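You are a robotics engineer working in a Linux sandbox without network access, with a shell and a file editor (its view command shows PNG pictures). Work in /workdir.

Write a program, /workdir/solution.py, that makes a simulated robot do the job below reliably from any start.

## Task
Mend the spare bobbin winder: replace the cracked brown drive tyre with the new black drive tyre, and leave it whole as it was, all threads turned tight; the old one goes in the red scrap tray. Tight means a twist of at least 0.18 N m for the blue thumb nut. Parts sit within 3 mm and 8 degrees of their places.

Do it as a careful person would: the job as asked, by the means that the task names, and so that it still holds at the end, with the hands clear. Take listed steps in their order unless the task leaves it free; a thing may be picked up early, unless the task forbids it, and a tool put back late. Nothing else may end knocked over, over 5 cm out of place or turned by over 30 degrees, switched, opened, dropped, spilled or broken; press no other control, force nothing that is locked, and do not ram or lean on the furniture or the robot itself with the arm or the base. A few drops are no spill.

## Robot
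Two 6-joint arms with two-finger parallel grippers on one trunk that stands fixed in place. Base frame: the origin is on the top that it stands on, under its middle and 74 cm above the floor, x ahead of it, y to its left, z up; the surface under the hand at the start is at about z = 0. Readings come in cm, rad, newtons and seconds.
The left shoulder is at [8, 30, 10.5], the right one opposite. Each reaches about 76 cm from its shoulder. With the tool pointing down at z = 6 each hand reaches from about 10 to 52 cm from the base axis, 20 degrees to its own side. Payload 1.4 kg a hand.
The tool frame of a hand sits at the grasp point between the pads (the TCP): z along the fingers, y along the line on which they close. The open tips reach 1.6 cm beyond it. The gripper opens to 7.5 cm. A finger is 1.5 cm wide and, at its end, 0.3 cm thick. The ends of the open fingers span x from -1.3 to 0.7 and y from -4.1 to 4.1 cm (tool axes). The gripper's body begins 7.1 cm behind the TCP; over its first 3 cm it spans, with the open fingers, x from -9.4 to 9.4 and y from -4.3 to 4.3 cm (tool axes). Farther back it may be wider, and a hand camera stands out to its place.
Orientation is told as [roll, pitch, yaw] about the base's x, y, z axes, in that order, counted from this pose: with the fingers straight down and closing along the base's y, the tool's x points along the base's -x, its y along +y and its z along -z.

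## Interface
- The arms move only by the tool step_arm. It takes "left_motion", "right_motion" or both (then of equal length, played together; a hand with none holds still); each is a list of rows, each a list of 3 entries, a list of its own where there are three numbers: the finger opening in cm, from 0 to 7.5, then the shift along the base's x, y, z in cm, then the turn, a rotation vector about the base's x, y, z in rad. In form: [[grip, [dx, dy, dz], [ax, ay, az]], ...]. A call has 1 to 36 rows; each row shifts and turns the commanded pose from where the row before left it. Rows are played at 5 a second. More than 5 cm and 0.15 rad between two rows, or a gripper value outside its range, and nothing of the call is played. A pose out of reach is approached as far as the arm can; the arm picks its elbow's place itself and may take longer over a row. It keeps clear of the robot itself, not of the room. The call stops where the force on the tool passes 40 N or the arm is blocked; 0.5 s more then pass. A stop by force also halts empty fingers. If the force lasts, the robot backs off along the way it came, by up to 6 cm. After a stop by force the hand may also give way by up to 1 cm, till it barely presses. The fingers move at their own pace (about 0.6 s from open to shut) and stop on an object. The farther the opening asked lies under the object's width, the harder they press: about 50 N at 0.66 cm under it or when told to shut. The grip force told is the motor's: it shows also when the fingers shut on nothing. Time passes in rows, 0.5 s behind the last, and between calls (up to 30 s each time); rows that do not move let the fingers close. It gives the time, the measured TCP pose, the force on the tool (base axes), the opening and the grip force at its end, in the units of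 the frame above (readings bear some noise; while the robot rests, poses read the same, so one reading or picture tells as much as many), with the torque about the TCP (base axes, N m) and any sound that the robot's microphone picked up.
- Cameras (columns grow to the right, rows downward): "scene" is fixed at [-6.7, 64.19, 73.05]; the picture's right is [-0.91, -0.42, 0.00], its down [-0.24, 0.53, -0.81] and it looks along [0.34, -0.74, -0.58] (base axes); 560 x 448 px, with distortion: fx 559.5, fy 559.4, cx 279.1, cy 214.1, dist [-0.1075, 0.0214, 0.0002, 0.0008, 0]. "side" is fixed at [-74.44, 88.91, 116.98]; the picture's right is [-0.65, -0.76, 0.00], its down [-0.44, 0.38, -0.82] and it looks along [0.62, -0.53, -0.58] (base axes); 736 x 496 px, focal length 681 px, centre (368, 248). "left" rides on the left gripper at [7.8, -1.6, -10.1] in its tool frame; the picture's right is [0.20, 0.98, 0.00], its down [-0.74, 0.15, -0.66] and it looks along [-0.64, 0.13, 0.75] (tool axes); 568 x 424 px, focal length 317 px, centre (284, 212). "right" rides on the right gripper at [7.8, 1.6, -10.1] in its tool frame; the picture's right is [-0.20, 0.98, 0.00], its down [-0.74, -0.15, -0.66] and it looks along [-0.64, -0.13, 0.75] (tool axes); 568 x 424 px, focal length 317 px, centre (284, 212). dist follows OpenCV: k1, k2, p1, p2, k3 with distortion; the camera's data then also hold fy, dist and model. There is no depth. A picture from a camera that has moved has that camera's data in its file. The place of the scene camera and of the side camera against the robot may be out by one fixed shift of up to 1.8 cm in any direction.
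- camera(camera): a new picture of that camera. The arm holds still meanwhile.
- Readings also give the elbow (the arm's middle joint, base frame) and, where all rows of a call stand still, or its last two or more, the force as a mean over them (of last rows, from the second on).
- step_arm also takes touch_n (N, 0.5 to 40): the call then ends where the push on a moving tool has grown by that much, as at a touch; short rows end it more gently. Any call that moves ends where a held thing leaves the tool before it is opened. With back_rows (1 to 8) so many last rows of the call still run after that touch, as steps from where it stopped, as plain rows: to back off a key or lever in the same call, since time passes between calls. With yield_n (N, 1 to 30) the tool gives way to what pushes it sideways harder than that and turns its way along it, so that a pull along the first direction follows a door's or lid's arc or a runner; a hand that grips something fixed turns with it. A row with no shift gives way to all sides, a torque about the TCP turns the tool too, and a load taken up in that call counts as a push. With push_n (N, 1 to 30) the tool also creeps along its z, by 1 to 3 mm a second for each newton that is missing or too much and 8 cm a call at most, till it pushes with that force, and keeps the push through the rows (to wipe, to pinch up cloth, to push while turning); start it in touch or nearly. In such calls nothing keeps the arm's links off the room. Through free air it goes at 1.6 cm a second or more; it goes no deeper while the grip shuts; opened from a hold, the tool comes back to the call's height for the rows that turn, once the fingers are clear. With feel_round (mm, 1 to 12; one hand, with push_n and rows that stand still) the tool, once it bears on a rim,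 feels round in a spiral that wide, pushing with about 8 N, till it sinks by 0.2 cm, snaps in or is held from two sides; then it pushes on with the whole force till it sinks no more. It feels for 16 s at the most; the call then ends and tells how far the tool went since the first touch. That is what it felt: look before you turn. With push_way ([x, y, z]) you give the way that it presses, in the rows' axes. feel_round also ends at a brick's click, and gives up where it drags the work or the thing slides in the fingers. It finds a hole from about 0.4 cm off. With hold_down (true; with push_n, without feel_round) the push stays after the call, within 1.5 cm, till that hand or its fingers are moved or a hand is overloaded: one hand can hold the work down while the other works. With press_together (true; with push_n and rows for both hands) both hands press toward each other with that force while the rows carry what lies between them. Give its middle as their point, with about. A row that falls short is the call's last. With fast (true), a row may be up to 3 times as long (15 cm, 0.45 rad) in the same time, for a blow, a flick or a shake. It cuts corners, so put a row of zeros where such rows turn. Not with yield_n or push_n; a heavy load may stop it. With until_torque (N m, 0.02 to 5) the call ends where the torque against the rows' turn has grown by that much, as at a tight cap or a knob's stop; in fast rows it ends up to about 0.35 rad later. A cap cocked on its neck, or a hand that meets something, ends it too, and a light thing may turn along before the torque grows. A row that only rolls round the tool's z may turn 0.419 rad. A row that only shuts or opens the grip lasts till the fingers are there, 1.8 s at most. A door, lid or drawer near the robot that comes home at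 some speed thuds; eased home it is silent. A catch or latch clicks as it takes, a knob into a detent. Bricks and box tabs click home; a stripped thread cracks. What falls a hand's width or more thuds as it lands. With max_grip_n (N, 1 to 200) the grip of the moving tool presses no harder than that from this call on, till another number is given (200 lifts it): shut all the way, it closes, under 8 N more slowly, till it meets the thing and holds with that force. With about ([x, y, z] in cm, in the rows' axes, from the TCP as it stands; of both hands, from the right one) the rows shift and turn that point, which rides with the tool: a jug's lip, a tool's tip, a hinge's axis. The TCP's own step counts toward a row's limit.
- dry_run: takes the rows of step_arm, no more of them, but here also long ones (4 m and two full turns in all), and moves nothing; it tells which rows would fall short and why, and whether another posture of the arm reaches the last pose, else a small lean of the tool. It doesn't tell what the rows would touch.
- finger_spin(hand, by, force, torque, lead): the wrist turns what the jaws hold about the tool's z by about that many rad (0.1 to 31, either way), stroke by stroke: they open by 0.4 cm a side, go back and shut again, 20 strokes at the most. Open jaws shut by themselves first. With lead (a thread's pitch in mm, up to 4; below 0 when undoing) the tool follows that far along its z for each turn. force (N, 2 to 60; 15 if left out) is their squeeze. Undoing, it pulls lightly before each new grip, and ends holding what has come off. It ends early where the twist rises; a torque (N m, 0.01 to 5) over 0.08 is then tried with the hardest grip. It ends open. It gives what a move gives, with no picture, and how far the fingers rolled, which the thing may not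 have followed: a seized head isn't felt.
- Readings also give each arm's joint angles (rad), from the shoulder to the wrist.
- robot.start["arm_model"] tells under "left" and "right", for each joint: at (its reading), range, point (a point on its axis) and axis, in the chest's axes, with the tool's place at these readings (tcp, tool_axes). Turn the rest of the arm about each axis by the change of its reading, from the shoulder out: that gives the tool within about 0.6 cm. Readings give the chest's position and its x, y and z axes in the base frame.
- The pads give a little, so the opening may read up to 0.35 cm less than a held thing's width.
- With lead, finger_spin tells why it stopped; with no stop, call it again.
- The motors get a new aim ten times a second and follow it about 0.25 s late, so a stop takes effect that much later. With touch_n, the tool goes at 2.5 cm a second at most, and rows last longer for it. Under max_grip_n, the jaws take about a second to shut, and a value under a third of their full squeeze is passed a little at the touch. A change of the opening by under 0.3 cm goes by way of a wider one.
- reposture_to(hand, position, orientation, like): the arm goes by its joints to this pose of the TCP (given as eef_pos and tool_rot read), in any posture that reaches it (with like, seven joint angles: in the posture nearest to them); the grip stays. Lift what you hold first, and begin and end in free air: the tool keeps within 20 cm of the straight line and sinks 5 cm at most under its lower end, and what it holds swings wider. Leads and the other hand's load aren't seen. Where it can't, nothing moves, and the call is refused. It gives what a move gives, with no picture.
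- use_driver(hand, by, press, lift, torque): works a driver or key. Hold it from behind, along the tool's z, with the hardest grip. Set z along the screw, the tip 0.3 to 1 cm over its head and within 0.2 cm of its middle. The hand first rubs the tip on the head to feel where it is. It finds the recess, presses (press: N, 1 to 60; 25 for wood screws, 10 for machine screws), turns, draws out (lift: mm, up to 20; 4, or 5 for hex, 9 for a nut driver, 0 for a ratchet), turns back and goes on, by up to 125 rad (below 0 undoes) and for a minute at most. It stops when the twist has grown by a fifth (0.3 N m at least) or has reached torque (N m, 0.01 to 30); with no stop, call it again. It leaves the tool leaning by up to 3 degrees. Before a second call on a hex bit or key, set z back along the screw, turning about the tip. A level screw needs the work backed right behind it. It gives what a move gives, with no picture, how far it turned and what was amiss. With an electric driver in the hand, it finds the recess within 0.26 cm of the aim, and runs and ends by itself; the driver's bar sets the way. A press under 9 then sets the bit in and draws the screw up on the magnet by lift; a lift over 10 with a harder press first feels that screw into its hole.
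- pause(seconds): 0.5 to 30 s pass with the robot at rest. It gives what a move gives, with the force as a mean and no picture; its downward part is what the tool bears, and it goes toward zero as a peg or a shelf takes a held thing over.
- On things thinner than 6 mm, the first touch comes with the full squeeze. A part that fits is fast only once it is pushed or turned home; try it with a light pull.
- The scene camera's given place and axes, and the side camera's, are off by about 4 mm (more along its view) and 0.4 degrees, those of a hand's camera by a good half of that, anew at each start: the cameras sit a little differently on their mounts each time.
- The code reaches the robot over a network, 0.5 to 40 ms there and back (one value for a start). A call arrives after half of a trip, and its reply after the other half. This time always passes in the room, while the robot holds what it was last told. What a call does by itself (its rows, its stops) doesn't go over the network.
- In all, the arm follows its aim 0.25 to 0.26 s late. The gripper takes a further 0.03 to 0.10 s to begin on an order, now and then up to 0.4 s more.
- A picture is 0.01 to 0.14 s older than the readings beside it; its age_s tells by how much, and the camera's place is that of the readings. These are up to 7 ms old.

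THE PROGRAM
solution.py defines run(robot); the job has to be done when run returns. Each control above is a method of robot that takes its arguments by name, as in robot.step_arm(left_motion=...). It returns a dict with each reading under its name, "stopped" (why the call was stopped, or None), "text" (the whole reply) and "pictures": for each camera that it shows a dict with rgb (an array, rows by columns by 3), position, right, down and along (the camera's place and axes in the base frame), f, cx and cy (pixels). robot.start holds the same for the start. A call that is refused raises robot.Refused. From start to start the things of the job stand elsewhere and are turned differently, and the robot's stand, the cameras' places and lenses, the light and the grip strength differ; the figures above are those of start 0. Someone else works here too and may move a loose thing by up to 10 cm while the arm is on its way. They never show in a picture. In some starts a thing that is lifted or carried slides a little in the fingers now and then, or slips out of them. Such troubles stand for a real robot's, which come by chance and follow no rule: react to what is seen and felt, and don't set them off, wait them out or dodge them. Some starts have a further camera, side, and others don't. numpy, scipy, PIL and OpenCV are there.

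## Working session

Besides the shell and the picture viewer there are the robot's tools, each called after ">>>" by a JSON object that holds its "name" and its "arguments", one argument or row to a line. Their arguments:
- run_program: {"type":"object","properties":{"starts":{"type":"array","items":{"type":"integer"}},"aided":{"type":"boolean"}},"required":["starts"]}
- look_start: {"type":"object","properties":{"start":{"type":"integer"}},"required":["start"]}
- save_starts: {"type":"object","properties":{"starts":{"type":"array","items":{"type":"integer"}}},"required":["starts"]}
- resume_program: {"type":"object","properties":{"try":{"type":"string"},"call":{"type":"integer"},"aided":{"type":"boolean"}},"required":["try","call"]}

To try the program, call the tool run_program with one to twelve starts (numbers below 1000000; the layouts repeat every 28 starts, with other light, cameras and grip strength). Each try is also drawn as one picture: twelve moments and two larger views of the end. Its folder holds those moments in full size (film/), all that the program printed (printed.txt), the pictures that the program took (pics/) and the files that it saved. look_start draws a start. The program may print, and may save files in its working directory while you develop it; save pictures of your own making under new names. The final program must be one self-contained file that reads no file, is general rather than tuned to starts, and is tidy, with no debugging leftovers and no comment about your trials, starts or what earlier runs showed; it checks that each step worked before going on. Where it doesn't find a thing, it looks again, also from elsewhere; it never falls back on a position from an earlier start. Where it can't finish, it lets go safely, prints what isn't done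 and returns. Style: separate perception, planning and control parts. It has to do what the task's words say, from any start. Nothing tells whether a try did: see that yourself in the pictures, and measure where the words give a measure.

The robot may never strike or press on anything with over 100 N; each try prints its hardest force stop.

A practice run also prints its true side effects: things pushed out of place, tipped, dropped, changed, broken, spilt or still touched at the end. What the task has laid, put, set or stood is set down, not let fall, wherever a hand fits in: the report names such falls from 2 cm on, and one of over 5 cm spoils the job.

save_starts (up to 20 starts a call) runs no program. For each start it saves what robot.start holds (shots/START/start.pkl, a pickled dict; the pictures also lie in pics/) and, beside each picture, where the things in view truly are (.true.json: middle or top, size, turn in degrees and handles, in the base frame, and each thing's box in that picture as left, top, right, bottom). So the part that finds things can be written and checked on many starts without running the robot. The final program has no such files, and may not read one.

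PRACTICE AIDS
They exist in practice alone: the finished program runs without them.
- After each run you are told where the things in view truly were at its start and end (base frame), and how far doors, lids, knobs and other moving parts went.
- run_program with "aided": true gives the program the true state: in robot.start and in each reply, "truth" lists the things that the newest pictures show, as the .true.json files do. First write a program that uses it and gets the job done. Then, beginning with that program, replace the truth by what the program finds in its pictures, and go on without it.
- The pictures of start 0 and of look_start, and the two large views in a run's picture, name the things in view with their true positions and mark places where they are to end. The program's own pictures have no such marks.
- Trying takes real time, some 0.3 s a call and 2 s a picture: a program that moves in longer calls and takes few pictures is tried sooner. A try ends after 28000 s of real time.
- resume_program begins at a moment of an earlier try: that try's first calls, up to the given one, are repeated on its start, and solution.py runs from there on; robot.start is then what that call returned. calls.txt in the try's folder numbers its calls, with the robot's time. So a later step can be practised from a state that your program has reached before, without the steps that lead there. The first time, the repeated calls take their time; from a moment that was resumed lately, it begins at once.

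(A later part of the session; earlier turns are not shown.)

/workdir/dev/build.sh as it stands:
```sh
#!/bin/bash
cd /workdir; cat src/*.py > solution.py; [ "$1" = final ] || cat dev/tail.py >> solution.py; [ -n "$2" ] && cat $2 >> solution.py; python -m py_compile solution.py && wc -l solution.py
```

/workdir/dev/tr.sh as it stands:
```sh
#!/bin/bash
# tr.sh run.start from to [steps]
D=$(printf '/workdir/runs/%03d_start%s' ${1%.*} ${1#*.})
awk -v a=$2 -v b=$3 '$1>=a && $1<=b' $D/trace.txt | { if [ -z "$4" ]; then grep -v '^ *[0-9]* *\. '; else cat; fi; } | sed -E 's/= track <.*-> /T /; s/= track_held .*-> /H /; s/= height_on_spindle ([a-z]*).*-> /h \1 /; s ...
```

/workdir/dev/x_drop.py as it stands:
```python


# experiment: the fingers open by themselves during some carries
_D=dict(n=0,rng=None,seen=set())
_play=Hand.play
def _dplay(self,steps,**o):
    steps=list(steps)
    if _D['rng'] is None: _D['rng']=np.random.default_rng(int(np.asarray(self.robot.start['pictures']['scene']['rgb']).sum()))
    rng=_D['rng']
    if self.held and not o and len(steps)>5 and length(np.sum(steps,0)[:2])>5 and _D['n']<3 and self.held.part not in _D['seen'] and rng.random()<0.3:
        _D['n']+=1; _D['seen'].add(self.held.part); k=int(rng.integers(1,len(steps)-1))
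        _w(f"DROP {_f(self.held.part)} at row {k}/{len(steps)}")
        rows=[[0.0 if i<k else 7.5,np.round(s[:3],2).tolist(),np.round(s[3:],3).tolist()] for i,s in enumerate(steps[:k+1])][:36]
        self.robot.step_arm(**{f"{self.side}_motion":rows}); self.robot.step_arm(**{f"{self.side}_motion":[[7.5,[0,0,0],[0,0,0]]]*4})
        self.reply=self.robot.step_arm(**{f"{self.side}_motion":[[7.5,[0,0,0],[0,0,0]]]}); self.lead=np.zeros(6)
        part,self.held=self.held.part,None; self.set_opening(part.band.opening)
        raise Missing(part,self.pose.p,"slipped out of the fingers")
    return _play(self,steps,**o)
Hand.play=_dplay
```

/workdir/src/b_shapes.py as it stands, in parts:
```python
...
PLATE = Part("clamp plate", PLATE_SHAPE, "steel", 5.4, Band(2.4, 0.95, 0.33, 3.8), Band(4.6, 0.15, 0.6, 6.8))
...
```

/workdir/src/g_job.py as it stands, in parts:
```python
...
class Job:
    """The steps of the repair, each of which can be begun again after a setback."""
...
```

```bash
cd /workdir && W=200 dev/tr.sh 17.126 238 256 s; echo; W=160 dev/tr.sh 17.150 32 70 s
```

```text
 238 . R 1r g7.5 d[-.02,-.02,-.48] r[-.01,.01,.00] -> [20.91,-11.04,3.36] [.04,-.28,.83] F[-2, 1, 6] T[-.19,-.15,-.07] w7.49/0 
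 239 . R 1r g7.5 d[.00,.00,-.35] r[.00,.00,.00] -> [20.90,-11.04,3.34] [.04,-.28,.83] F[-1, 1, 7] T[-.26,-.13,-.04] w7.49/0 
 240 . R 1r g7.5 d[.00,.00,-.35] r[.00,.00,.00] -> [20.90,-11.04,3.31] [.04,-.28,.83] F[-2, 0, 11] T[-.35,-.22,-.07] w7.49/0 
 240 < feel_along True
 241 . R 1r g7.5 d[.15,.14,1.25] r[.01,-.01,-.00] -> [20.94,-11.06,3.39] [.04,-.28,.83] F[-1, 1, 3] T[-.12,-.10,-.04] w7.49/0 
 242 T <22.12,-12.41,1.09 y-.00 a-.003,.002>q.83n252
 242 > close_on R brown <22.12,-12.41,1.09 y-.00 a-.003,.002>
 243 . R 1r g7.5 d[.04,-.02,.08] r[.00,.00,.00] -> [20.95,-11.06,3.38] [.04,-.28,.83] F[0, -1, 1] T[-.07,-.04,-.02] w7.49/0 
 244 . R 1r g.0 d[.00,.00,.00] r[.00,.00,.00] {'max_grip_n': 30.0} -> [20.96,-11.05,3.40] [.04,-.28,.83] F[0, 0, 2] T[.01,.05,.02] w5.51/26 
 244 TRUE old[21.7,-12.0,1.9]y-74.0t1
 245 . R 2r g.0 d[.18,.21,2.62] r[.01,-.01,.00] -> [21.04,-10.97,5.52] [.04,-.28,.83] F[-1, 0, -1] T[.03,-.02,.00] w5.51/26 
 245 TRUE old[21.7,-12.0,3.9]y-74.0t1
 246 H <-.04,-.01,.00 y-.84 a-.007,.019>q.86n214
 246 > lay_in_tray R
 246 > carry_over R [37.20,-14.70,1.60]
 246 > feasible R
 247 < feasible <37.20,-14.70,1.60 y.61 a.006,.004>s2.2b5.6
 247 > travel R <37.23,-14.67,5.14 y.61 a.006,.004>
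 248 . R 13r g.0 d[14.89,-2.40,1.26] r[-.02,.01,-.23] -> [36.03,-13.25,7.25] [.03,-.28,.60] F[-1, 0, 0] T[-.01,.02,.00] w5.51/27 
 248 TRUE old[36.3,-13.8,5.8]y-87.0t1
 249 H <-.06,-.00,.02 y-.84 a-.004,.018>q.84n214
 249 = spot_tray -> <37.80,-15.60,1.20 y1.70>
 249 > set_down R [37.80,-15.60,1.60]
 250 . R 2r g.0 d[.36,-1.03,-3.13] r[-.01,.01,.00] -> [36.58,-14.24,4.60] [.03,-.28,.60] F[0, 1, 1] T[.01,.03,-.01] w5.51/26 
 250 TRUE old[36.8,-14.8,3.2]y-87.0t1
 250 > feel_along R [-.00,-.00,-1.00] 3.20
 251 . R 1r g.0 d[-.04,-.02,-.65] r[.00,.00,.00] -> [36.47,-14.36,3.97] [.02,-.28,.60] F[0, 1, 0] T[.00,.01,.01] w5.51/27 
 251 TRUE old[36.8,-14.9,2.6]y-87.0t1
 252 . R 1r g.0 d[.00,.00,-.35] r[.00,.00,.00] -> [36.58,-14.30,3.63] [.02,-.28,.60] F[0, 0, 2] T[.01,.04,-.01] w5.51/27 
 252 TRUE old[36.8,-14.8,2.2]y-87.0t1
 253 . R 1r g.0 d[.00,.00,-.35] r[.00,.00,.00] -> [36.57,-14.26,3.61] [.02,-.28,.60] F[0, 0, 5] T[.04,.05,-.01] w5.51/27 
 253 TRUE old[36.9,-14.8,2.2]y-87.0t1
 253 < feel_along True
 254 . R 1r g.0 d[.22,.07,.82] r[.00,-.01,-.00] -> [36.58,-14.27,3.65] [.02,-.28,.60] F[-1, -1, 1] T[.03,.01,-.01] w5.51/27 
 255 . R 1r g6.7 d[.00,.00,.00] r[.00,.00,.00] -> [36.59,-14.26,3.67] [.03,-.28,.60] F[0, -1, 1] T[.02,-.01,.01] w6.73/0 
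 255 TRUE old[37.1,-15.2,2.2]y-87.0t0 tray[37.4,-14.9,1.6]y-83.0tNone
 256 . R 3r g6.7 d[.19,.10,5.32] r[.01,-.02,.00] -> [36.61,-14.15,8.13] [.03,-.28,.60] F[0, 0, -1] T[.02,-.03,.00] w6.73/0 

 32 = spot_part black 1.20 -> ((.98,[22.80,11.70,1.20]))
 32 = acquire_part black <22.20,11.40,1.20 y.00> 4.90 ([22.20,11.40,1.20]) -> (<22.67,11.72,1.36 y.00 a-.000,-.008>q.85n257,<22.67,11.72,1.36 y.00 a-.000,-.009>
 32 < attempt True
 32 > attempt take off the blue thumb nut nut
 32 > lay_aside nut
 32 > fetch nut L
 32 > unscrew 
 32 > reach_round nut -1.39
 32 > hover -1.39
 32 > travel L <38.32,8.47,12.70 y-1.39>
 33 . L 15r g7.5 d[17.62,-4.07,2.43] r[-.07,.06,-.54] -> [38.24,8.82,13.64] [-.08,-.15,-1.37] F[-3, 1, -1] T[.00,-.03,-.01] w7.49/0 
 34 T <38.27,8.30,1.51 y-2.28 a.005,.009>q.85n533
 35 . L 2r g5.2 d[-.13,.06,-.76] r[-.02,-.01,-.00] -> [38.23,8.75,12.46] [-.09,-.16,-1.37] F[3, -2, 2] T[.04,.03,.02] w5.19/0 
 36 T <38.30,8.41,1.18 y-2.28 a-.000,.001>q.86n525
 37 . L 1r g5.2 d[.05,.20,-1.75] r[.01,-.01,.01] -> [38.29,8.87,10.86] [-.09,-.16,-1.37] F[2, -1, 2] T[.03,.03,.06] w5.19/0 
 38 T <38.33,8.39,1.18 y-2.27 a-.001,-.001>q.85n535
 38 > close_on L nut <38.32,8.38,9.10 y-2.27>
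 39 . L 1r g5.2 d[-.07,-.27,-.23] r[-.00,.01,-.01] -> [38.25,8.86,10.73] [-.09,-.16,-1.37] F[2, 0, 1] T[.03,.05,-.01] w5.19/0 
 40 . L 1r g.0 d[.00,.00,.00] r[.00,.00,.00] {'max_grip_n': 30.0} -> [38.20,8.86,10.73] [-.09,-.16,-1.37] F[0, 0, 0] T[.00,.16,-.01] w3.07/29 
 40 > screw L 1.60
 41 . L 13r g.0 d[-.44,-.65,-.30] r[.14,-.07,1.60] -> [37.68,8.35,10.76] [.07,-.15,.19] F[-1, 1, 1] T[.24,.14,-.05] w3.06/28 
 41 TRUE pl[37.8,7.0,7.3]y-128.0t0 co[37.8,7.0,8.6]y-128.0t0 nut[37.8,7.0,9.9]y-37.0t0
 41 < screw True
 41 > regrip 0
 42 . L 1r g.0 d[-.17,.13,.20] r[.01,-.01,-.02] -> [37.65,8.34,10.76] [.07,-.15,.19] F[1, -1, 0] T[.23,.20,-.06] w3.06/29 
 43 . L 1r g5.5 d[.00,.00,.00] r[.00,.00,.00] -> [37.65,8.35,10.75] [.07,-.15,.19] F[0, 0, -1] T[.00,-.02,.00] w5.46/0 
 44 . L 13r g5.5 d[.71,.49,-.21] r[-.15,.08,-1.59] -> [38.27,8.88,10.77] [-.08,-.17,-1.38] F[-4, 2, -1] T[.00,-.05,.00] w5.46/0 
 44 > measure nut
 45 T <38.26,8.30,1.18 y-2.28 a.003,.000>q.84n536
 45 h nut (7.93,.79)
 45 < measure 7.93
 45 > close_on L nut <38.28,8.30,9.13 y-2.28>
 46 . L 1r g5.5 d[-.09,.02,.23] r[-.01,-.01,.00] -> [38.21,8.81,10.80] [-.08,-.17,-1.38] F[1, -1, 0] T[.03,.01,-.02] w5.46/0 
 47 . L 1r g.0 d[.00,.00,.00] r[.00,.00,.00] {'max_grip_n': 30.0} -> [38.16,8.86,10.79] [-.09,-.17,-1.38] F[1, 0, 0] T[-.06,.22,.01] w3.05/27 
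 47 > screw L 1.60
 48 . L 13r g.0 d[-.56,-.85,-.15] r[.15,-.07,1.59] -> [37.63,8.30,10.83] [.07,-.15,.18] F[-4, 4, 0] T[-.24,-.19,-.05] w3.05/28 
 48 TRUE nut[37.8,7.0,9.9]y55.0t0
 48 < screw True
 48 > regrip 0
 49 . L 1r g.0 d[-.08,.27,.21] r[-.00,-.00,-.01] -> [37.64,8.35,10.83] [.07,-.15,.19] F[-1, 1, 0] T[-.23,-.08,-.01] w3.05/27 
 50 . L 1r g5.5 d[.00,.00,.00] r[.00,.00,.00] -> [37.66,8.39,10.83] [.07,-.15,.18] F[0, 1, 0] T[-.01,-.02,.01] w5.45/0 
 51 . L 12r g5.5 d[.67,.44,-.26] r[-.14,.09,-1.48] -> [38.27,8.82,10.85] [-.08,-.16,-1.28] F[-2, 1, -1] T[.04,-.03,.02] w5.45/0 
 51 > measure nut
 52 T <38.33,8.38,1.19 y-2.28 a.000,-.001>q.86n542
 52 h nut (7.96,.85)
 52 < measure 7.96
 52 > close_on L nut <38.33,8.36,9.16 y-2.28>
 53 . L 1r g5.5 d[-.03,.08,.25] r[-.00,-.01,.00] -> [38.29,8.80,10.96] [-.07,-.16,-1.28] F[-2, 1, -2] T[-.02,.01,-.02] w5.45/0 
 54 . L 1r g.0 d[.00,.00,.00] r[.00,.00,.00] {'max_grip_n': 30.0} -> [38.17,8.79,10.95] [-.08,-.16,-1.28] F[-1, 0, 0] T[-.05,.19,.00] w3.08/28 
 54 > screw L 1.60
 55 . L 13r g.0 d[-.38,-.71,-.07] r[.15,-.07,1.59] -> [37.76,8.33,11.03] [.08,-.15,.28] F[0, 1, 2] T[.07,.11,-.05] w3.07/27 
 55 TRUE nut[37.8,7.0,10.0]y147.0t0
 55 < screw True
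 55 > regrip 0
 56 . L 1r g.0 d[-.13,.22,.25] r[.00,.00,-.01] -> [37.78,8.37,11.03] [.08,-.15,.28] F[-1, 1, 0] T[-.06,-.03,.01] w3.07/27 
 57 . L 1r g5.5 d[.00,.00,.00] r[.00,.00,.00] -> [37.78,8.38,11.02] [.08,-.15,.28] F[-1, 1, 0] T[.00,-.01,-.01] w5.47/0 
 58 . L 13r g5.5 d[.58,.47,-.40] r[-.16,.08,-1.58] -> [38.32,8.89,10.82] [-.08,-.15,-1.27] F[-3, 2, -1] T[-.01,-.03,.06] w5.47/0 
 58 > measure nut
 59 T <38.26,8.32,1.15 y-2.29 a.001,.003>q.84n549
 59 h nut (8.02,.81)
 59 < measure 8.02
 59 > close_on L nut <38.27,8.35,9.22 y-2.29>
 60 . L 1r g5.5 d[-.02,.10,.19] r[.00,-.01,.00] -> [38.30,8.89,10.85] [-.08,-.15,-1.28] F[-1, 1, 0] T[.00,-.01,.01] w5.47/0 
 61 . L 1r g.0 d[.00,.00,.00] r[.00,.00,.00] {'max_grip_n': 30.0} -> [38.14,8.89,10.84] [-.09,-.15,-1.28] F[0, -1, 0] T[-.08,.14,-.03] w3.07/26 
 61 > screw L 1.60
 62 . L 13r g.0 d[-.54,-.82,-.15] r[.15,-.06,1.59] -> [37.63,8.25,10.92] [.07,-.15,.28] F[-2, 3, 1] T[-.03,.05,-.05] w3.06/26 
 62 TRUE nut[37.8,7.0,10.0]y-122.0t0
 62 < screw True
 62 > regrip 0
 63 . L 1r g.0 d[-.15,.18,.25] r[.00,-.00,-.01] -> [37.65,8.30,10.91] [.07,-.15,.28] F[0, 0, 1] T[-.13,-.02,.00] w3.06/26 
 64 . L 1r g5.5 d[.00,.00,.00] r[.00,.00,.00] -> [37.68,8.34,10.90] [.07,-.15,.28] F[1, 1, -2] T[-.02,-.03,.02] w5.46/0 
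 65 . L 14r g5.5 d[.68,.51,-.27] r[-.17,.08,-1.68] -> [38.33,8.88,10.86] [-.08,-.16,-1.37] F[-2, 0, 0] T[.04,-.02,.05] w5.46/0 
 65 > measure nut
 66 T <38.28,8.26,1.22 y-2.29 a-.003,.003>q.82n541
 66 h nut (8.07,.80)
 66 < measure 8.07
 66 > close_on L nut <38.25,8.28,9.27 y-2.29>
 67 . L 1r g5.5 d[.00,.13,.21] r[.00,-.01,.00] -> [38.33,8.88,10.85] [-.08,-.16,-1.37] F[-1, 0, -1] T[.00,-.03,-.01] w5.46/0 
 68 . L 1r g.0 d[.00,.00,.00] r[.00,.00,.00] {'max_grip_n': 30.0} -> [38.11,8.84,10.85] [-.09,-.16,-1.37] F[0, -1, 0] T[.01,.05,-.01] w3.04/27 
 68 > screw L 1.60
 69 . L 13r g.0 d[-.68,-.85,-.17] r[.14,-.06,1.59] -> [37.56,8.29,10.91] [.06,-.14,.19] F[0, 0, 2] T[-.02,.14,-.01] w3.04/27 
 69 TRUE nut[37.8,7.0,10.0]y-31.0t0
 69 < screw True
 69 > regrip 0
 70 . L 1r g.0 d[-.09,.26,.22] r[.00,-.00,-.01] -> [37.56,8.32,10.92] [.06,-.14,.19] F[1, 1, -1] T[-.10,.02,.01] w3.04/27 
```

```bash
cd /workdir && cp -r src dev/src_017 && python - <<'EOF'
s=open('dev/x_drop.py').read()
s=s.replace("and _D['n']<3 and self.held.part not in _D['seen'] and rng.random()<0.3:","and (self.held.part,_D['step']) not in _D['seen'] and rng.random()<(1.0 if self.held.part is PLATE else 0.2):")
s=s.replace("_D['seen'].add(self.held.part)","_D['seen'].add((self.held.part,_D['step']))")
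s+='''_att=Job.attempt
def _datt(self,name,*a): _D['step']=name; return _att(self,name,*a)
Job.attempt=_datt
'''
open('dev/x_drop.py','w').write(s)
EOF
dev/build.sh dev dev/x_drop.py
```

```text
2188 solution.py
```

>>> {"name": "run_program", "arguments": {
  "starts": [120,1,2,9,13,22],
  "aided": true
}}

```text
start 120: the program ran to its end; ended at 1410 s after 706 calls; force stops 0; side effects: none; picture: runs/018_start120/film.png
truly, at the start (base frame, cm): spare winder body middle [25.3, 8.9, 5.6], turned -101.0 degrees; black drive tyre middle [14.2, -12.3, 1.8], turned -125.0 degrees; clamp plate middle [25.8, 11.0, 7.3], turned -101.0 degrees; brass collar middle [25.8, 11.0, 8.5], turned -101.0 degrees; blue thumb nut middle [25.8, 11.0, 9.9], turned -101.0 degrees; cracked brown drive tyre middle [25.8, 11.0, 6.0], turned -101.0 degrees; scrap tray top [33.1, -14.2, 1.6], turned -94.0 degrees; tension knob middle [37.2, 28.6, 2.2], turned -90.0 degrees; tension knob middle [43.4, 28.6, 2.2], turned -90.0 degrees; red cone spring middle [37.2, 35.0, 2.9], turned -90.0 degrees; yellow cone spring middle [43.4, 35.0, 2.9], turned -90.0 degrees; tension knob middle [31.0, 28.6, 2.2], turned -90.0 degrees; green cone spring middle [31.0, 35.0, 2.9], turned -90.0 degrees; black release collar middle [37.2, 41.4, 2.4], turned -90.0 degrees; black release collar middle [43.4, 41.4, 2.4], turned -90.0 degrees; black release collar middle [31.0, 41.4, 2.4], turned -90.0 degrees
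truly, at the end (base frame, cm): spare winder body middle [25.3, 8.8, 5.6], turned -101.0 degrees; black drive tyre middle [14.2, -12.3, 1.8], turned -125.0 degrees; clamp plate middle [25.9, 10.9, 9.9], turned -102.0 degrees; brass collar middle [36.0, 5.5, 1.8], turned -137.0 degrees; blue thumb nut middle [37.3, 11.4, 2.0], turned 132.0 degrees; cracked brown drive tyre middle [25.8, 11.0, 6.0], turned -101.0 degrees; scrap tray top [33.1, -14.2, 1.6], turned -94.0 degrees; tension knob middle [37.2, 28.6, 2.2], turned -90.0 degrees; tension knob middle [43.4, 28.6, 2.2], turned -90.0 degrees; red cone spring middle [37.2, 35.0, 2.9], turned -90.0 degrees; yellow cone spring middle [43.4, 35.0, 2.9], turned -90.0 degrees; tension knob middle [31.0, 28.6, 2.2], turned -90.0 degrees; green cone spring middle [31.0, 35.0, 2.9], turned -90.0 degrees; black release collar middle [37.2, 41.4, 2.4], turned -90.0 degrees; black release collar middle [43.4, 41.4, 2.4], turned -90.0 degrees; black release collar middle [31.0, 41.4, 2.4], turned -90.0 degrees
take off the clamp plate: the clamp plate slipped out of the fingers
take off the clamp plate: the clamp plate can't be found
take off the clamp plate: the clamp plate can't be found
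take off the clamp plate: the clamp plate can't be found
take off the clamp plate: the clamp plate can't be found
take off the clamp plate: the clamp plate can't be found
Not done: take off the clamp plate; lay the old tyre in the scrap tray; fit the new black tyre; fit the clamp plate; fit the brass collar; do up the thumb nut
calls 706 clock 1410 real 1631

start 1: the program ran to its end; ended at 805 s after 598 calls; force stops 0; side effects: none; picture: runs/018_start1/film.png
truly, at the start (base frame, cm): spare winder body middle [24.8, 7.4, 5.6], turned -79.0 degrees; black drive tyre middle [23.9, -11.2, 1.8], turned 165.0 degrees; clamp plate middle [24.4, 9.5, 7.3], turned -79.0 degrees; brass collar middle [24.4, 9.5, 8.5], turned -79.0 degrees; blue thumb nut middle [24.4, 9.5, 9.9], turned -79.0 degrees; cracked brown drive tyre middle [24.4, 9.5, 6.0], turned -79.0 degrees; scrap tray top [34.9, -12.6, 1.6], turned -90.0 degrees; tension knob middle [37.2, 28.6, 2.2], turned -90.0 degrees; tension knob middle [43.4, 28.6, 2.2], turned -90.0 degrees; red cone spring middle [37.2, 35.0, 2.9], turned -90.0 degrees; yellow cone spring middle [43.4, 35.0, 2.9], turned -90.0 degrees; tension knob middle [31.0, 28.6, 2.2], turned -90.0 degrees; green cone spring middle [31.0, 35.0, 2.9], turned -90.0 degrees; black release collar middle [37.2, 41.4, 2.4], turned -90.0 degrees; black release collar middle [43.4, 41.4, 2.4], turned -90.0 degrees; black release collar middle [31.0, 41.4, 2.4], turned -90.0 degrees
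truly, at the end (base frame, cm): spare winder body middle [24.8, 7.4, 5.6], turned -80.0 degrees; black drive tyre middle [24.4, 9.5, 6.0], turned 155.0 degrees; clamp plate middle [24.4, 9.5, 7.3], turned 104.0 degrees; brass collar middle [24.4, 9.6, 8.5], turned -52.0 degrees; blue thumb nut middle [24.4, 9.5, 9.9], turned -107.0 degrees; cracked brown drive tyre middle [35.0, -12.7, 2.2], turned -70.0 degrees; scrap tray top [34.9, -12.6, 1.6], turned -90.0 degrees; tension knob middle [37.2, 28.6, 2.2], turned -90.0 degrees; tension knob middle [43.4, 28.6, 2.2], turned -90.0 degrees; red cone spring middle [37.2, 35.0, 2.9], turned -90.0 degrees; yellow cone spring middle [43.4, 35.0, 2.9], turned -90.0 degrees; tension knob middle [31.0, 28.6, 2.2], turned -90.0 degrees; green cone spring middle [31.0, 35.0, 2.9], turned -90.0 degrees; black release collar middle [37.2, 41.4, 2.4], turned -90.0 degrees; black release collar middle [43.4, 41.4, 2.4], turned -90.0 degrees; black release collar middle [31.0, 41.4, 2.4], turned -90.0 degrees
take off the clamp plate: the clamp plate slipped out of the fingers
fit the clamp plate: the clamp plate slipped out of the fingers
fit the brass collar: the brass collar isn't where it was
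do up the thumb nut: the blue thumb nut slipped out of the fingers
The winder is mended.
calls 598 clock 805 real 1206

start 2: the program ran to its end; ended at 945 s after 673 calls; force stops 0; side effects: none; picture: runs/018_start2/film.png
truly, at the start (base frame, cm): spare winder body middle [35.5, 4.1, 5.6], turned -139.0 degrees; black drive tyre middle [18.9, -15.5, 1.8], turned 68.0 degrees; clamp plate middle [37.1, 5.5, 7.3], turned -139.0 degrees; blue thumb nut middle [37.1, 5.5, 9.9], turned -139.0 degrees; cracked brown drive tyre middle [37.1, 5.5, 6.0], turned -139.0 degrees; scrap tray top [32.7, -14.7, 1.6], turned -161.0 degrees; red cone spring middle [42.2, 30.0, 2.9], turned -90.0 degrees; green cone spring middle [36.0, 30.0, 2.9], turned -90.0 degrees; tension knob middle [42.2, 23.6, 2.2], turned -90.0 degrees; tension knob middle [36.0, 23.6, 2.2], turned -90.0 degrees; black release collar middle [42.2, 36.4, 2.4], turned -90.0 degrees; black release collar middle [36.0, 36.4, 2.4], turned -90.0 degrees; yellow cone spring middle [48.4, 30.0, 2.9], turned -90.0 degrees; tension knob middle [48.4, 23.6, 2.2], turned -90.0 degrees; black release collar middle [48.4, 36.4, 2.4], turned -90.0 degrees; tension unit kit board middle [36.0, 39.6, 1.3], turned -90.0 degrees
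truly, at the end (base frame, cm): spare winder body middle [35.5, 4.1, 5.6], turned -139.0 degrees; black drive tyre middle [37.1, 5.6, 6.0], turned 85.0 degrees; clamp plate middle [37.2, 5.6, 7.3], turned -51.0 degrees; brass collar middle [37.1, 5.6, 8.5], turned -107.0 degrees; blue thumb nut middle [37.1, 5.5, 9.9], turned -129.0 degrees; cracked brown drive tyre middle [32.7, -15.0, 2.2], turned -158.0 degrees; scrap tray top [32.7, -14.7, 1.6], turned -161.0 degrees; red cone spring middle [42.2, 30.0, 2.9], turned -90.0 degrees; green cone spring middle [36.0, 30.0, 2.9], turned -90.0 degrees; tension knob middle [36.0, 23.6, 2.2], turned -90.0 degrees; black release collar middle [42.2, 36.4, 2.4], turned -90.0 degrees; black release collar middle [36.0, 36.4, 2.4], turned -90.0 degrees; yellow cone spring middle [48.4, 30.0, 2.9], turned -90.0 degrees; tension knob middle [48.4, 23.6, 2.2], turned -90.0 degrees; black release collar middle [48.4, 36.4, 2.4], turned -90.0 degrees; tension unit kit board middle [36.0, 39.6, 1.3], turned -90.0 degrees
take off the clamp plate: the clamp plate slipped out of the fingers
take off the clamp plate: the clamp plate isn't where it was
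take off the clamp plate: the clamp plate isn't between the fingers
lay the old tyre in the scrap tray: the winder isn't where it was
fit the clamp plate: the clamp plate slipped out of the fingers
fit the brass collar: the brass collar isn't where it was
fit the brass collar: the brass collar slipped out of the fingers
The winder is mended.
calls 673 clock 945 real 1378

start 9: the program ran to its end; ended at 790 s after 573 calls; force stops 0; side effects: none; picture: runs/018_start9/film.png
truly, at the start (base frame, cm): spare winder body middle [36.5, -7.8, 5.6], turned -85.0 degrees; black drive tyre middle [20.4, -8.2, 1.8], turned 155.0 degrees; clamp plate middle [36.3, -5.6, 7.3], turned -85.0 degrees; brass collar middle [36.3, -5.6, 8.5], turned -85.0 degrees; blue thumb nut middle [36.3, -5.6, 9.9], turned -85.0 degrees; cracked brown drive tyre middle [36.3, -5.6, 6.0], turned -85.0 degrees; scrap tray top [39.7, -27.2, 1.6], turned -94.0 degrees; black release collar middle [42.2, 26.4, 2.4], turned -90.0 degrees; tension disc middle [42.2, 32.8, 2.3], turned -90.0 degrees; black release collar middle [36.0, 26.4, 2.4], turned -90.0 degrees; red scrap tray middle [39.7, -27.2, 2.3], turned -94.0 degrees; tension disc middle [36.0, 32.8, 2.3], turned -90.0 degrees; tension unit kit board middle [36.0, 29.6, 1.3], turned -90.0 degrees; black release collar middle [48.4, 26.4, 2.4], turned -90.0 degrees; red cone spring middle [42.2, 20.0, 2.9], turned -90.0 degrees; tension disc middle [48.4, 32.8, 2.3], turned -90.0 degrees
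truly, at the end (base frame, cm): spare winder body middle [36.5, -7.8, 5.6], turned -85.0 degrees; black drive tyre middle [36.3, -5.6, 6.0], turned 171.0 degrees; clamp plate middle [36.3, -5.6, 7.3], turned -31.0 degrees; brass collar middle [36.3, -5.6, 8.5], turned -147.0 degrees; blue thumb nut middle [36.3, -5.6, 9.9], turned 0.0 degrees; cracked brown drive tyre middle [39.5, -27.2, 2.2], turned -127.0 degrees; scrap tray top [39.7, -27.2, 1.6], turned -94.0 degrees; black release collar middle [42.2, 26.4, 2.4], turned -90.0 degrees; black release collar middle [36.0, 26.4, 2.4], turned -90.0 degrees; tension disc middle [42.2, 32.8, 2.3], turned -90.0 degrees; tension disc middle [36.0, 32.8, 2.3], turned -90.0 degrees; red scrap tray middle [39.7, -27.2, 2.3], turned -94.0 degrees; tension unit kit board middle [36.0, 29.6, 1.3], turned -90.0 degrees; red cone spring middle [42.2, 20.0, 2.9], turned -90.0 degrees; green cone spring middle [36.0, 20.0, 2.9], turned -90.0 degrees; black release collar middle [48.4, 26.4, 2.4], turned -90.0 degrees
take off the clamp plate: the clamp plate slipped out of the fingers
fit the clamp plate: the clamp plate slipped out of the fingers
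The winder is mended.
calls 573 clock 790 real 1216

start 13: the program ran to its end; ended at 965 s after 695 calls; force stops 1, the hardest at 40 N; side effects: none; picture: runs/018_start13/film.png
truly, at the start (base frame, cm): spare winder body middle [30.2, 3.2, 5.6], turned -108.0 degrees; black drive tyre middle [20.3, 0.1, 1.8], turned -102.0 degrees; clamp plate middle [30.9, 5.3, 7.3], turned -108.0 degrees; blue thumb nut middle [30.9, 5.3, 9.9], turned -108.0 degrees; cracked brown drive tyre middle [30.9, 5.3, 6.0], turned -108.0 degrees; scrap tray top [26.7, -17.2, 1.6], turned -123.0 degrees; red cone spring middle [42.2, 30.0, 2.9], turned -90.0 degrees; green cone spring middle [36.0, 30.0, 2.9], turned -90.0 degrees; tension knob middle [42.2, 23.6, 2.2], turned -90.0 degrees; tension knob middle [36.0, 23.6, 2.2], turned -90.0 degrees; black release collar middle [42.2, 36.4, 2.4], turned -90.0 degrees; black release collar middle [36.0, 36.4, 2.4], turned -90.0 degrees; yellow cone spring middle [48.4, 30.0, 2.9], turned -90.0 degrees; tension knob middle [48.4, 23.6, 2.2], turned -90.0 degrees; black release collar middle [48.4, 36.4, 2.4], turned -90.0 degrees; tension unit base middle [27.2, 29.4, 4.5], turned -90.0 degrees
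truly, at the end (base frame, cm): spare winder body middle [30.2, 3.2, 5.6], turned -108.0 degrees; black drive tyre middle [30.9, 5.4, 6.0], turned -128.0 degrees; clamp plate middle [30.9, 5.4, 7.3], turned -15.0 degrees; brass collar middle [30.9, 5.4, 8.5], turned -117.0 degrees; blue thumb nut middle [30.9, 5.3, 9.9], turned -159.0 degrees; cracked brown drive tyre middle [26.7, -17.7, 2.2], turned -130.0 degrees; scrap tray top [26.8, -17.2, 1.6], turned -123.0 degrees; red cone spring middle [42.2, 30.0, 2.9], turned -90.0 degrees; green cone spring middle [36.0, 30.0, 2.9], turned -90.0 degrees; tension knob middle [42.2, 23.6, 2.2], turned -90.0 degrees; tension knob middle [36.0, 23.6, 2.2], turned -90.0 degrees; black release collar middle [42.2, 36.4, 2.4], turned -90.0 degrees; black release collar middle [36.0, 36.4, 2.4], turned -90.0 degrees; yellow cone spring middle [48.4, 30.0, 2.9], turned -90.0 degrees; tension knob middle [48.4, 23.6, 2.2], turned -90.0 degrees; black release collar middle [48.4, 36.4, 2.4], turned -90.0 degrees
take off the clamp plate: the clamp plate slipped out of the fingers
fit the clamp plate: the clamp plate slipped out of the fingers
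fit the clamp plate: the clamp plate isn't between the fingers
fit the clamp plate: the clamp plate isn't between the fingers
The winder is mended.
calls 695 clock 966 real 1401

start 22: the program ran to its end; ended at 1607 s after 1305 calls; force stops 0; side effects: none; picture: runs/018_start22/film.png
truly, at the start (base frame, cm): spare winder body middle [39.3, 3.7, 5.6], turned -43.0 degrees; black drive tyre middle [21.4, 0.8, 1.8], turned -100.0 degrees; clamp plate middle [37.7, 5.2, 7.3], turned -43.0 degrees; blue thumb nut middle [37.7, 5.2, 9.9], turned -43.0 degrees; cracked brown drive tyre middle [37.7, 5.2, 6.0], turned -43.0 degrees; scrap tray top [42.2, -15.6, 1.6], turned -92.0 degrees; tension knob middle [42.2, 28.6, 2.2], turned -90.0 degrees; tension knob middle [36.0, 28.6, 2.2], turned -90.0 degrees; red cone spring middle [42.2, 35.0, 2.9], turned -90.0 degrees; green cone spring middle [36.0, 35.0, 2.9], turned -90.0 degrees; tension knob middle [48.4, 28.6, 2.2], turned -90.0 degrees; yellow cone spring middle [48.4, 35.0, 2.9], turned -90.0 degrees; black release collar middle [42.2, 41.4, 2.4], turned -90.0 degrees; black release collar middle [36.0, 41.4, 2.4], turned -90.0 degrees; tension unit base middle [27.2, 34.4, 4.5], turned -90.0 degrees; black release collar middle [48.4, 41.4, 2.4], turned -90.0 degrees
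truly, at the end (base frame, cm): spare winder body middle [39.3, 3.7, 5.6], turned -43.0 degrees; black drive tyre middle [37.7, 5.2, 6.0], turned -77.0 degrees; clamp plate middle [47.1, 9.3, 1.9], turned 54.0 degrees; brass collar middle [25.3, 7.1, 1.8], turned -107.0 degrees; blue thumb nut middle [28.7, 11.6, 2.0], turned -25.0 degrees; cracked brown drive tyre middle [42.0, -15.8, 2.2], turned -138.0 degrees; scrap tray top [42.4, -16.0, 1.6], turned -89.0 degrees; tension knob middle [42.2, 28.6, 2.2], turned -90.0 degrees; tension knob middle [36.0, 28.6, 2.2], turned -90.0 degrees; red cone spring middle [42.2, 35.0, 2.9], turned -90.0 degrees; green cone spring middle [36.0, 35.0, 2.9], turned -90.0 degrees; tension knob middle [48.4, 28.6, 2.2], turned -90.0 degrees; yellow cone spring middle [48.4, 35.0, 2.9], turned -90.0 degrees; black release collar middle [42.2, 41.4, 2.4], turned -90.0 degrees; tension unit base middle [27.2, 34.4, 4.5], turned -90.0 degrees; red scrap tray middle [42.4, -16.0, 2.3], turned -89.0 degrees
take off the blue thumb nut: the blue thumb nut slipped out of the fingers
take off the clamp plate: the clamp plate slipped out of the fingers
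take off the clamp plate: the clamp plate isn't between the fingers
lay the old tyre in the scrap tray: the cracked brown tyre slipped out of the fingers
lay the old tyre in the scrap tray: the cracked brown tyre isn't between the fingers
fit the clamp plate: the left hand gets no proper hold of the clamp plate
fit the clamp plate: the left hand gets no proper hold of the clamp plate
fit the clamp plate: the left hand gets no proper hold of the clamp plate
fit the clamp plate: the left hand gets no proper hold of the clamp plate
fit the clamp plate: the left hand gets no proper hold of the clamp plate
fit the clamp plate: the left hand gets no proper hold of the clamp plate
Not done: fit the clamp plate; fit the brass collar; do up the thumb nut
calls 1305 clock 1607 real 2186
```

```bash
cd /workdir && grep -n "DROP\|SETBACK" runs/018_start{120,22,13}/trace.txt | cut -c6-150 | sed 's/trace.txt:[0-9]*://' | tr -s ' '; grep "STOP" runs/018_start13/trace.txt | grep -v until_torque | cut -c1-250
```

```text
018_start120/ 182 DROP plate at row 1/13
018_start120/ 186 ! SETBACK in travel: the clamp plate slipped out of the fingers
018_start120/ 191 ! SETBACK in measure: the clamp plate isn't on the spindle
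018_start120/ 291 ! SETBACK in find_part: the clamp plate can't be found
018_start120/ 296 ! SETBACK in measure: the clamp plate isn't on the spindle
018_start120/ 394 ! SETBACK in find_part: the clamp plate can't be found
018_start120/ 399 ! SETBACK in measure: the clamp plate isn't on the spindle
018_start120/ 502 ! SETBACK in find_part: the clamp plate can't be found
018_start120/ 507 ! SETBACK in measure: the clamp plate isn't on the spindle
018_start120/ 607 ! SETBACK in find_part: the clamp plate can't be found
018_start120/ 612 ! SETBACK in measure: the clamp plate isn't on the spindle
018_start120/ 705 ! SETBACK in find_part: the clamp plate can't be found
018_start22/ 157 DROP nut at row 9/14
018_start22/ 161 ! SETBACK in travel: the blue thumb nut slipped out of the fingers
018_start22/ 166 ! SETBACK in measure: the blue thumb nut isn't on the spindle
018_start22/ 247 DROP plate at row 5/11
018_start22/ 251 ! SETBACK in travel: the clamp plate slipped out of the fingers
018_start22/ 256 ! SETBACK in measure: the clamp plate isn't on the spindle
018_start22/ 278 ! SETBACK in pick_up: the clamp plate isn't between the fingers
018_start22/ 283 ! SETBACK in measure: the clamp plate isn't on the spindle
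018_start22/ 358 DROP brown at row 12/15
018_start22/ 362 ! SETBACK in travel: the cracked brown tyre slipped out of the fingers
018_start22/ 368 ! SETBACK in measure: the cracked brown tyre isn't on the spindle
018_start22/ 386 ! SETBACK in close_on: the cracked brown tyre isn't between the fingers
018_start22/ 392 ! SETBACK in measure: the cracked brown tyre isn't on the spindle
018_start22/ 604 ! SETBACK in get_hold: the left hand gets no proper hold of the clamp plate
018_start22/ 755 ! SETBACK in get_hold: the left hand gets no proper hold of the clamp plate
018_start22/ 883 ! SETBACK in get_hold: the left hand gets no proper hold of the clamp plate
018_start22/1019 ! SETBACK in get_hold: the left hand gets no proper hold of the clamp plate
018_start22/1167 ! SETBACK in get_hold: the left hand gets no proper hold of the clamp plate
018_start22/1304 ! SETBACK in get_hold: the left hand gets no proper hold of the clamp plate
018_start13/ 192 DROP plate at row 4/13
018_start13/ 196 ! SETBACK in travel: the clamp plate slipped out of the fingers
018_start13/ 201 ! SETBACK in measure: the clamp plate isn't on the spindle
018_start13/ 333 DROP plate at row 7/14
018_start13/ 337 ! SETBACK in travel: the clamp plate slipped out of the fingers
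018_start13/ 342 ! SETBACK in measure: the clamp plate isn't on the spindle
018_start13/ 368 ! SETBACK in pick_up: the clamp plate isn't between the fingers
018_start13/ 373 ! SETBACK in measure: the clamp plate isn't on the spindle
018_start13/ 423 ! SETBACK in pick_up: the clamp plate isn't between the fingers
018_start13/ 428 ! SETBACK in measure: the clamp plate isn't on the spindle
 352       . L 1r g6.8 d[0.26,-0.98,-1.94] r[0.00,-0.00,-0.01]  -> [23.86,-3.70,5.96] [-0.03,-0.68,-0.94] F[0, -1, 0] T[-0.04,-0.01,-0.01] w6.98/0 STOP stopped in row 1 (left hand): the force on the tool passed its limit at 40 N (the readings are fro
```

```bash
cd /workdir && W=220 dev/tr.sh 18.120 178 192 | grep -v "^ *[0-9]* *[<>] \(trav\|feas\)"; echo; W=260 dev/tr.sh 18.13 333 356 s
```

```text
 178 TRUE pl[25.8,11.0,10.1]y-101.0t0
 179 TRUE pl[25.8,11.0,10.7]y-101.0t0
 180 TRUE pl[25.8,11.0,11.2]y-101.0t0
 180 < feel_along False
 181 H <-.10,.01,-.46 y-1.02 a-.003,-.003>q.79n163
 181 > park L
 181 = plan_parking brown -> [21.60,-4.20,1.20] [2.3s]
 181 = plan_parking plate -> [33.60,-1.80,1.20] [1.1s]
 181 > carry_over L [33.60,-1.80,1.20]
 182 TRUE pl[25.9,10.9,11.3]y-101.0t0
 182 DROP plate at row 1/13
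 183 TRUE pl[25.9,10.9,9.9]y-102.0t20
 186 ! SETBACK in travel: the clamp plate slipped out of the fingers
 186 > recover plate
 186 > find_winder 
 186 > sight_winder L [25.84,10.87,1.20]
 186 > look_at [25.84,10.87,7.20] 7.00 L
 189 = spot_winder -> ([25.24,6.29,1.20],[26.36,10.51,1.20])
 189 = acquire_winder [25.24,6.29,1.20] -> <24.97,6.76,1.23 y1.38 a-.040,-.037>q.34n487 [.8s]
 189 = acquire_winder [26.36,10.51,1.20] -> <25.95,11.00,1.20 y-1.80 a-.003,.001>q.68n478 [.8s]
 189 = acquire_winder [25.84,10.87,1.20] -> <25.95,11.00,1.20 y-1.80 a-.003,.001>q.68n479 [.8s]
 189 < sight_winder True
 189 > hover -.76
 190 > measure plate
 191 T <25.90,11.04,1.06 y-1.80 a-.000,-.001>q.68n482
 191 h plate (6.80,.24)
 191 ! SETBACK in measure: the clamp plate isn't on the spindle
 191 > lay_aside plate
 191 > fetch plate L
 191 > find_part plate
 191 > sight_winder R [25.90,11.03,1.20]
 191 > look_at [25.90,11.03,7.20] 7.00 R

 333 H <-.04,.02,-.48 y1.29 a-.001,-.007>q.85n161
 333 > put_on plate
 333 > bring_over_spindle -.77
 333 > travel L <31.03,5.69,11.88 y-.77 a.005,.004>
 333 DROP plate at row 7/14
 334 . L 8r g.0 d[5.06,7.62,4.69] r[.01,-.00,.31] -> [27.51,.98,10.42] [-.03,-.21,-.99] F[1, -2, 1] T[-.02,.03,-.02] w7.46/0 
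 334 TRUE pl[24.8,-6.1,1.9]y-13.0t180
 335 . L 4r g7.5 d[.00,.00,.00] r[.00,.00,.00] -> [27.51,.98,10.42] [-.03,-.21,-.99] F[2, -2, 1] T[-.05,.04,-.03] w7.46/0 
 336 . L 1r g7.5 d[.00,.00,.00] r[.00,.00,.00] -> [27.51,.99,10.41] [-.03,-.21,-.99] F[1, -1, 1] T[-.03,.03,.00] w7.46/0 
 337 . L 1r g3.8 d[.00,.00,.00] r[.00,.00,.00] -> [27.57,1.07,10.41] [-.04,-.21,-.98] F[1, 0, 0] T[-.01,.00,-.04] w3.98/0 
 337 ! SETBACK in travel: the clamp plate slipped out of the fingers
 337 > recover plate
 337 > find_winder 
 337 > sight_winder L [31.01,5.73,1.20]
 337 > look_at [31.01,5.73,7.20] 7.00 L
 339 . L 9r g7.5 d[3.02,5.53,5.55] r[.01,-.01,.23] -> [30.72,6.57,16.11] [-.02,-.21,-.75] F[2, -2, 0] T[.00,.02,-.02] w7.48/0 
 340 = spot_winder -> ([30.34,1.19,1.20],[31.46,5.41,1.20])
 340 = acquire_winder [30.34,1.19,1.20] -> <30.05,1.59,1.11 y1.28 a-.010,.030>q.37n486 [.9s]
 340 = acquire_winder [31.46,5.41,1.20] -> <31.24,5.84,1.14 y-1.86 a.001,.000>q.82n482 [.8s]
 340 = acquire_winder [31.01,5.73,1.20] -> <31.24,5.84,1.14 y-1.86 a.001,.000>q.82n482 [1.0s]
 340 < sight_winder True
 340 > hover -.76
 340 > travel L <31.26,5.85,12.70 y-.76>
 341 . L 3r g7.5 d[.19,-.51,-1.55] r[-.01,.01,-.01] -> [30.94,6.27,14.87] [-.03,-.21,-.75] F[0, -1, 2] T[.03,.02,.04] w7.48/0 
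 341 > measure plate
 342 T <31.20,5.80,1.22 y-1.86 a.001,-.001>q.82n481
 342 h plate (5.70,.26)
 342 ! SETBACK in measure: the clamp plate isn't on the spindle
 342 > fit plate
 342 > get_hold plate L
 342 > fetch plate L
 342 > find_part plate
 342 > examine plate [27.80,.71,1.20] 10.00 3
 342 > look_at [27.80,.71,1.20] 11.50
 344 . L 6r g7.5 d[-5.20,-2.58,-.04] r[.01,-.01,-.17] -> [25.94,3.74,14.55] [-.03,-.20,-.92] F[0, -2, 1] T[.00,-.01,-.02] w7.48/0 
 345 = spot_part plate 1.20 -> ((.98,[25.50,-6.30,1.20]))
 345 = acquire_part plate <27.80,.71,1.20 y.00> 10.00 -> (<25.38,-5.74,2.61 y-1.50 a-.029,.040 DOWN>q.82n163,<25.39,-5.77,2.57 y1.63 a-.031,.036 DOWN>q.82n163) [7.3s]
 345 > picker plate L
 345 > feasible L
 346 < feasible <25.54,-5.97,1.94 y-.97 a-.267,.390>s-29.6b4.6
 346 > feasible R
 347 . L 23r g7.5 d[13.80,26.04,-2.96] r[.11,.25,.92] -> [39.57,29.53,12.43] [-.03,.01,.00] F[1, 0, 1] T[-.01,.05,.00] w7.48/0 
 348 < feasible <25.54,-5.46,1.96 y.93 a-.278,-.452>s-27.5b4.6
 348 < picker L
 348 > pick_up L plate
 348 > hover_over L plate
 348 > feasible L
 349 < feasible <25.54,-5.97,1.94 y-.97 a-.267,.390>s-29.6b4.6
 349 > travel L <24.33,-4.21,5.90 y-.97 a-.267,.390>
 350 . L 29r g7.5 d[-15.96,-32.93,-5.51] r[-.37,-.68,-.87] -> [23.62,-3.26,6.76] [-.04,-.68,-.94] F[1, 0, 1] T[.03,.01,-.01] w7.48/0 
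 351 = spot_part plate 1.28 -> ((1.00,[25.80,-6.60,1.28]))
 351 = acquire_part plate <25.38,-5.74,2.61 y-1.50 a-.029,.040 DOWN> 12.00 -> (<25.11,-5.91,2.54 y-2.41 a.003,-.019 DOWN>q.84n188,<25.13,-5.94,2.22 y-.00 a-.005,.019>q.69n207)
 351 < hover_over <25.54,-5.97,1.94 y-.97 a-.267,.390>s-29.6b4.6
 352 . L 1r g6.8 d[.26,-.98,-1.94] r[.00,-.00,-.01] -> [23.86,-3.70,5.96] [-.03,-.68,-.94] F[0, -1, 0] T[-.04,-.01,-.01] w6.98/0 STOP stopped in row 1 (left hand): the force on the tool passed its limit at 40 N (the readings are from after the stop); the comma
 353 T <25.16,-5.88,2.55 y-2.29 a.005,-.021 DOWN>q.84n190
 354 . L 1r g6.8 d[.02,-.48,-1.34] r[-.00,.00,-.01] -> [24.18,-4.23,5.87] [-.03,-.70,-.95] F[-1, 1, 3] T[.08,.01,.06] w6.82/0 stops so far: 1, the hardest at 40 N
 355 T <25.12,-5.88,2.51 y-2.52 a.002,-.020 DOWN>q.84n190
 356 . L 1r g6.8 d[-.25,-.13,-.70] r[.01,.01,.00] -> [24.11,-4.84,5.05] [-.04,-.70,-.94] F[1, 0, 3] T[.09,-.07,.01] w6.82/0 stops so far: 1, the hardest at 40 N
```

```bash
cd /workdir && W=200 dev/tr.sh 18.22 440 500 | grep -v "^ *[0-9]* *[<>] \(trav\|feel\)" | head -90
```

```text
 440 TRUE old[42.0,-15.8,2.2]y-138.0t0
 441 TRUE new[21.6,.9,1.8]y-101.0t0
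 442 TRUE new[21.6,.9,3.1]y-101.0t1
 443 H <-.09,.00,.02 y1.09 a-.012,.010>q.80n215
 443 > put_on black
 443 > bring_over_spindle -.67
 444 TRUE new[37.7,5.0,12.2]y-77.0t0
 444 > centre_over 9.90 -.67 .60
 445 H <-.09,.00,.02 y1.09 a-.009,.009>q.83n215
 445 T <37.92,5.00,1.20 y-.74 a.002,.001>q.84n306
 446 TRUE new[38.0,5.4,7.6]y-77.0t0
 446 > centre_over 5.55 -.67 .12 0
 447 H <-.10,.00,.03 y1.09 a-.008,.009>q.79n215
 447 T <38.00,4.95,1.29 y-.74 a-.004,-.001>q.90n268
 448 TRUE new[38.0,5.5,7.2]y-77.0t0
 449 H <-.12,.00,.03 y1.09 a-.006,.008>q.80n215
 449 T <37.81,4.78,1.18 y-.74 a-.003,-.001>q.88n271
 450 TRUE new[37.7,5.1,7.3]y-77.0t0
 451 H <-.11,.00,.03 y1.09 a-.007,.008>q.78n215
 451 T <37.80,4.80,1.23 y-.74 a.001,-.000>q.89n278
 452 TRUE new[37.6,5.2,6.9]y-77.0t0
 453 TRUE new[37.7,5.2,6.6]y-77.0t0
 454 TRUE new[37.7,5.2,6.3]y-77.0t0
 455 TRUE new[37.7,5.2,6.0]y-77.0t0
 457 H <-.10,.00,.02 y1.09 a-.007,.006>q.72n214
 457 T <37.75,4.74,1.13 y-.75 a-.002,.003>q.91n261
 460 > measure black
 461 T <37.83,5.03,1.14 y-.74 a-.001,-.007>q.82n503
 461 h black (4.23,.72)
 461 < measure 4.23
 461 < attempt True
 461 > attempt fit the clamp plate plate
 461 > fit plate
 461 > get_hold plate L
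 461 > fetch plate L
 461 > picker plate L
 461 > feasible L
 462 < feasible <46.94,9.90,1.51 y-.76>s3.2b2.4
 462 < picker L
 462 > pick_up L plate
 462 > hover_over L plate
 462 > feasible L
 463 < feasible <46.94,9.90,1.51 y-.76>s3.2b2.4
 465 = spot_part plate .89 -> ((1.00,[47.70,8.10,.89]),(.67,[55.80,9.00,.89]),(.50,[55.80,2.10,.89]))
 465 = acquire_part plate <46.94,9.90,.89 y.00> 12.00 -> (<47.21,8.51,2.50 y2.30 a-.026,.022 DOWN>q.75n161,<47.22,8.51,2.48 y.72 a-.026,.017 DOWN>q.75n161) [1.9s]
 465 > feasible L
 466 < feasible <47.16,8.22,1.83 y1.48 a.071,.494>s-26.2b4.6
 468 = spot_part plate 1.18 -> ((.97,[46.80,9.00,1.18]),(.51,[58.80,8.40,1.18]))
 468 = acquire_part plate <47.21,8.51,2.50 y2.30 a-.026,.022 DOWN> 12.00 -> (<46.96,8.90,2.13 y-2.57 a-.036,-.000 DOWN>q.91n166,<46.94,8.92,1.68 y.00 a.073,-.102>q.77n193)
 468 < hover_over <47.16,8.22,1.83 y1.48 a.071,.494>s-26.2b4.6
 470 T <46.88,8.65,2.16 y-2.65 a-.035,.001 DOWN>q.91n165
 472 T <46.90,8.62,2.20 y-2.69 a-.034,.002 DOWN>q.89n164
 477 T <46.90,8.60,2.18 y-2.79 a-.028,.003 DOWN>q.83n165
 477 > close_on L plate <46.90,8.60,2.18 y-2.79 a-.028,.003 DOWN>
 479 TRUE pl[46.9,8.9,1.9]y65.0t180
 480 TRUE pl[46.7,8.9,3.0]y65.0t179
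 481 H <.11,.03,1.19 y-1.09 a.504,.004 DOWN>q.83n131
 481 > park L
 481 = plan_parking brown -> [30.00,-3.00,1.20] [2.6s]
 481 = plan_parking plate -> [46.80,10.20,1.20] [1.2s]
 481 > carry_over L [46.80,10.20,1.20]
 481 > feasible L
 482 TRUE pl[46.7,8.9,3.1]y65.0t179
 482 < feasible <46.86,9.92,2.95 y-1.35 a-.105,.470>s-18.0b4.6
 483 TRUE pl[47.1,10.5,6.7]y-112.0t122
 484 H <.08,.04,1.20 y-1.10 a.513,.001 DOWN>q.83n130
 484 > set_down L [46.80,10.20,1.20]
 485 TRUE pl[46.8,10.2,4.8]y-113.0t122
 486 TRUE pl[46.7,10.2,4.4]y-113.0t122
 487 TRUE pl[46.7,10.2,4.0]y-113.0t122
 488 TRUE pl[46.7,10.2,3.6]y-113.0t122
 489 TRUE pl[46.7,10.2,3.3]y-113.0t122
 490 TRUE pl[46.8,10.2,3.0]y-113.0t122
 491 TRUE pl[46.8,10.2,2.9]y-111.0t123
 492 TRUE pl[46.9,10.0,2.8]y-108.0t127
 493 TRUE pl[46.9,10.0,2.8]y-108.0t128
 494 TRUE pl[47.1,9.0,1.9]y-96.0t180
 495 > fetch plate L
 495 > picker plate L
 495 > feasible L
 496 < feasible <46.89,9.91,1.50 y-.76>s3.1b2.4
 496 < picker L
 496 > pick_up L plate
 496 > hover_over L plate
 496 > feasible L
 497 < feasible <46.89,9.91,1.50 y-.76>s3.1b2.4
 499 = spot_part plate .88 -> ((1.00,[47.70,8.10,.88]),(.75,[55.50,9.00,.88]),(.54,[55.20,2.40,.88]))
 499 = acquire_part plate <46.89,9.91,.88 y.00> 12.00 -> (<47.27,8.43,2.38 y.56 a-.032,.025 DOWN>q.75n162,<47.23,8.46,2.31 y1.39 a.014,-.022 DOWN>q.75n161) [1.9s]
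 499 > feasible L
 500 < feasible <47.38,8.17,1.70 y-1.13 a-.191,.446>s-26.4b4.6
```

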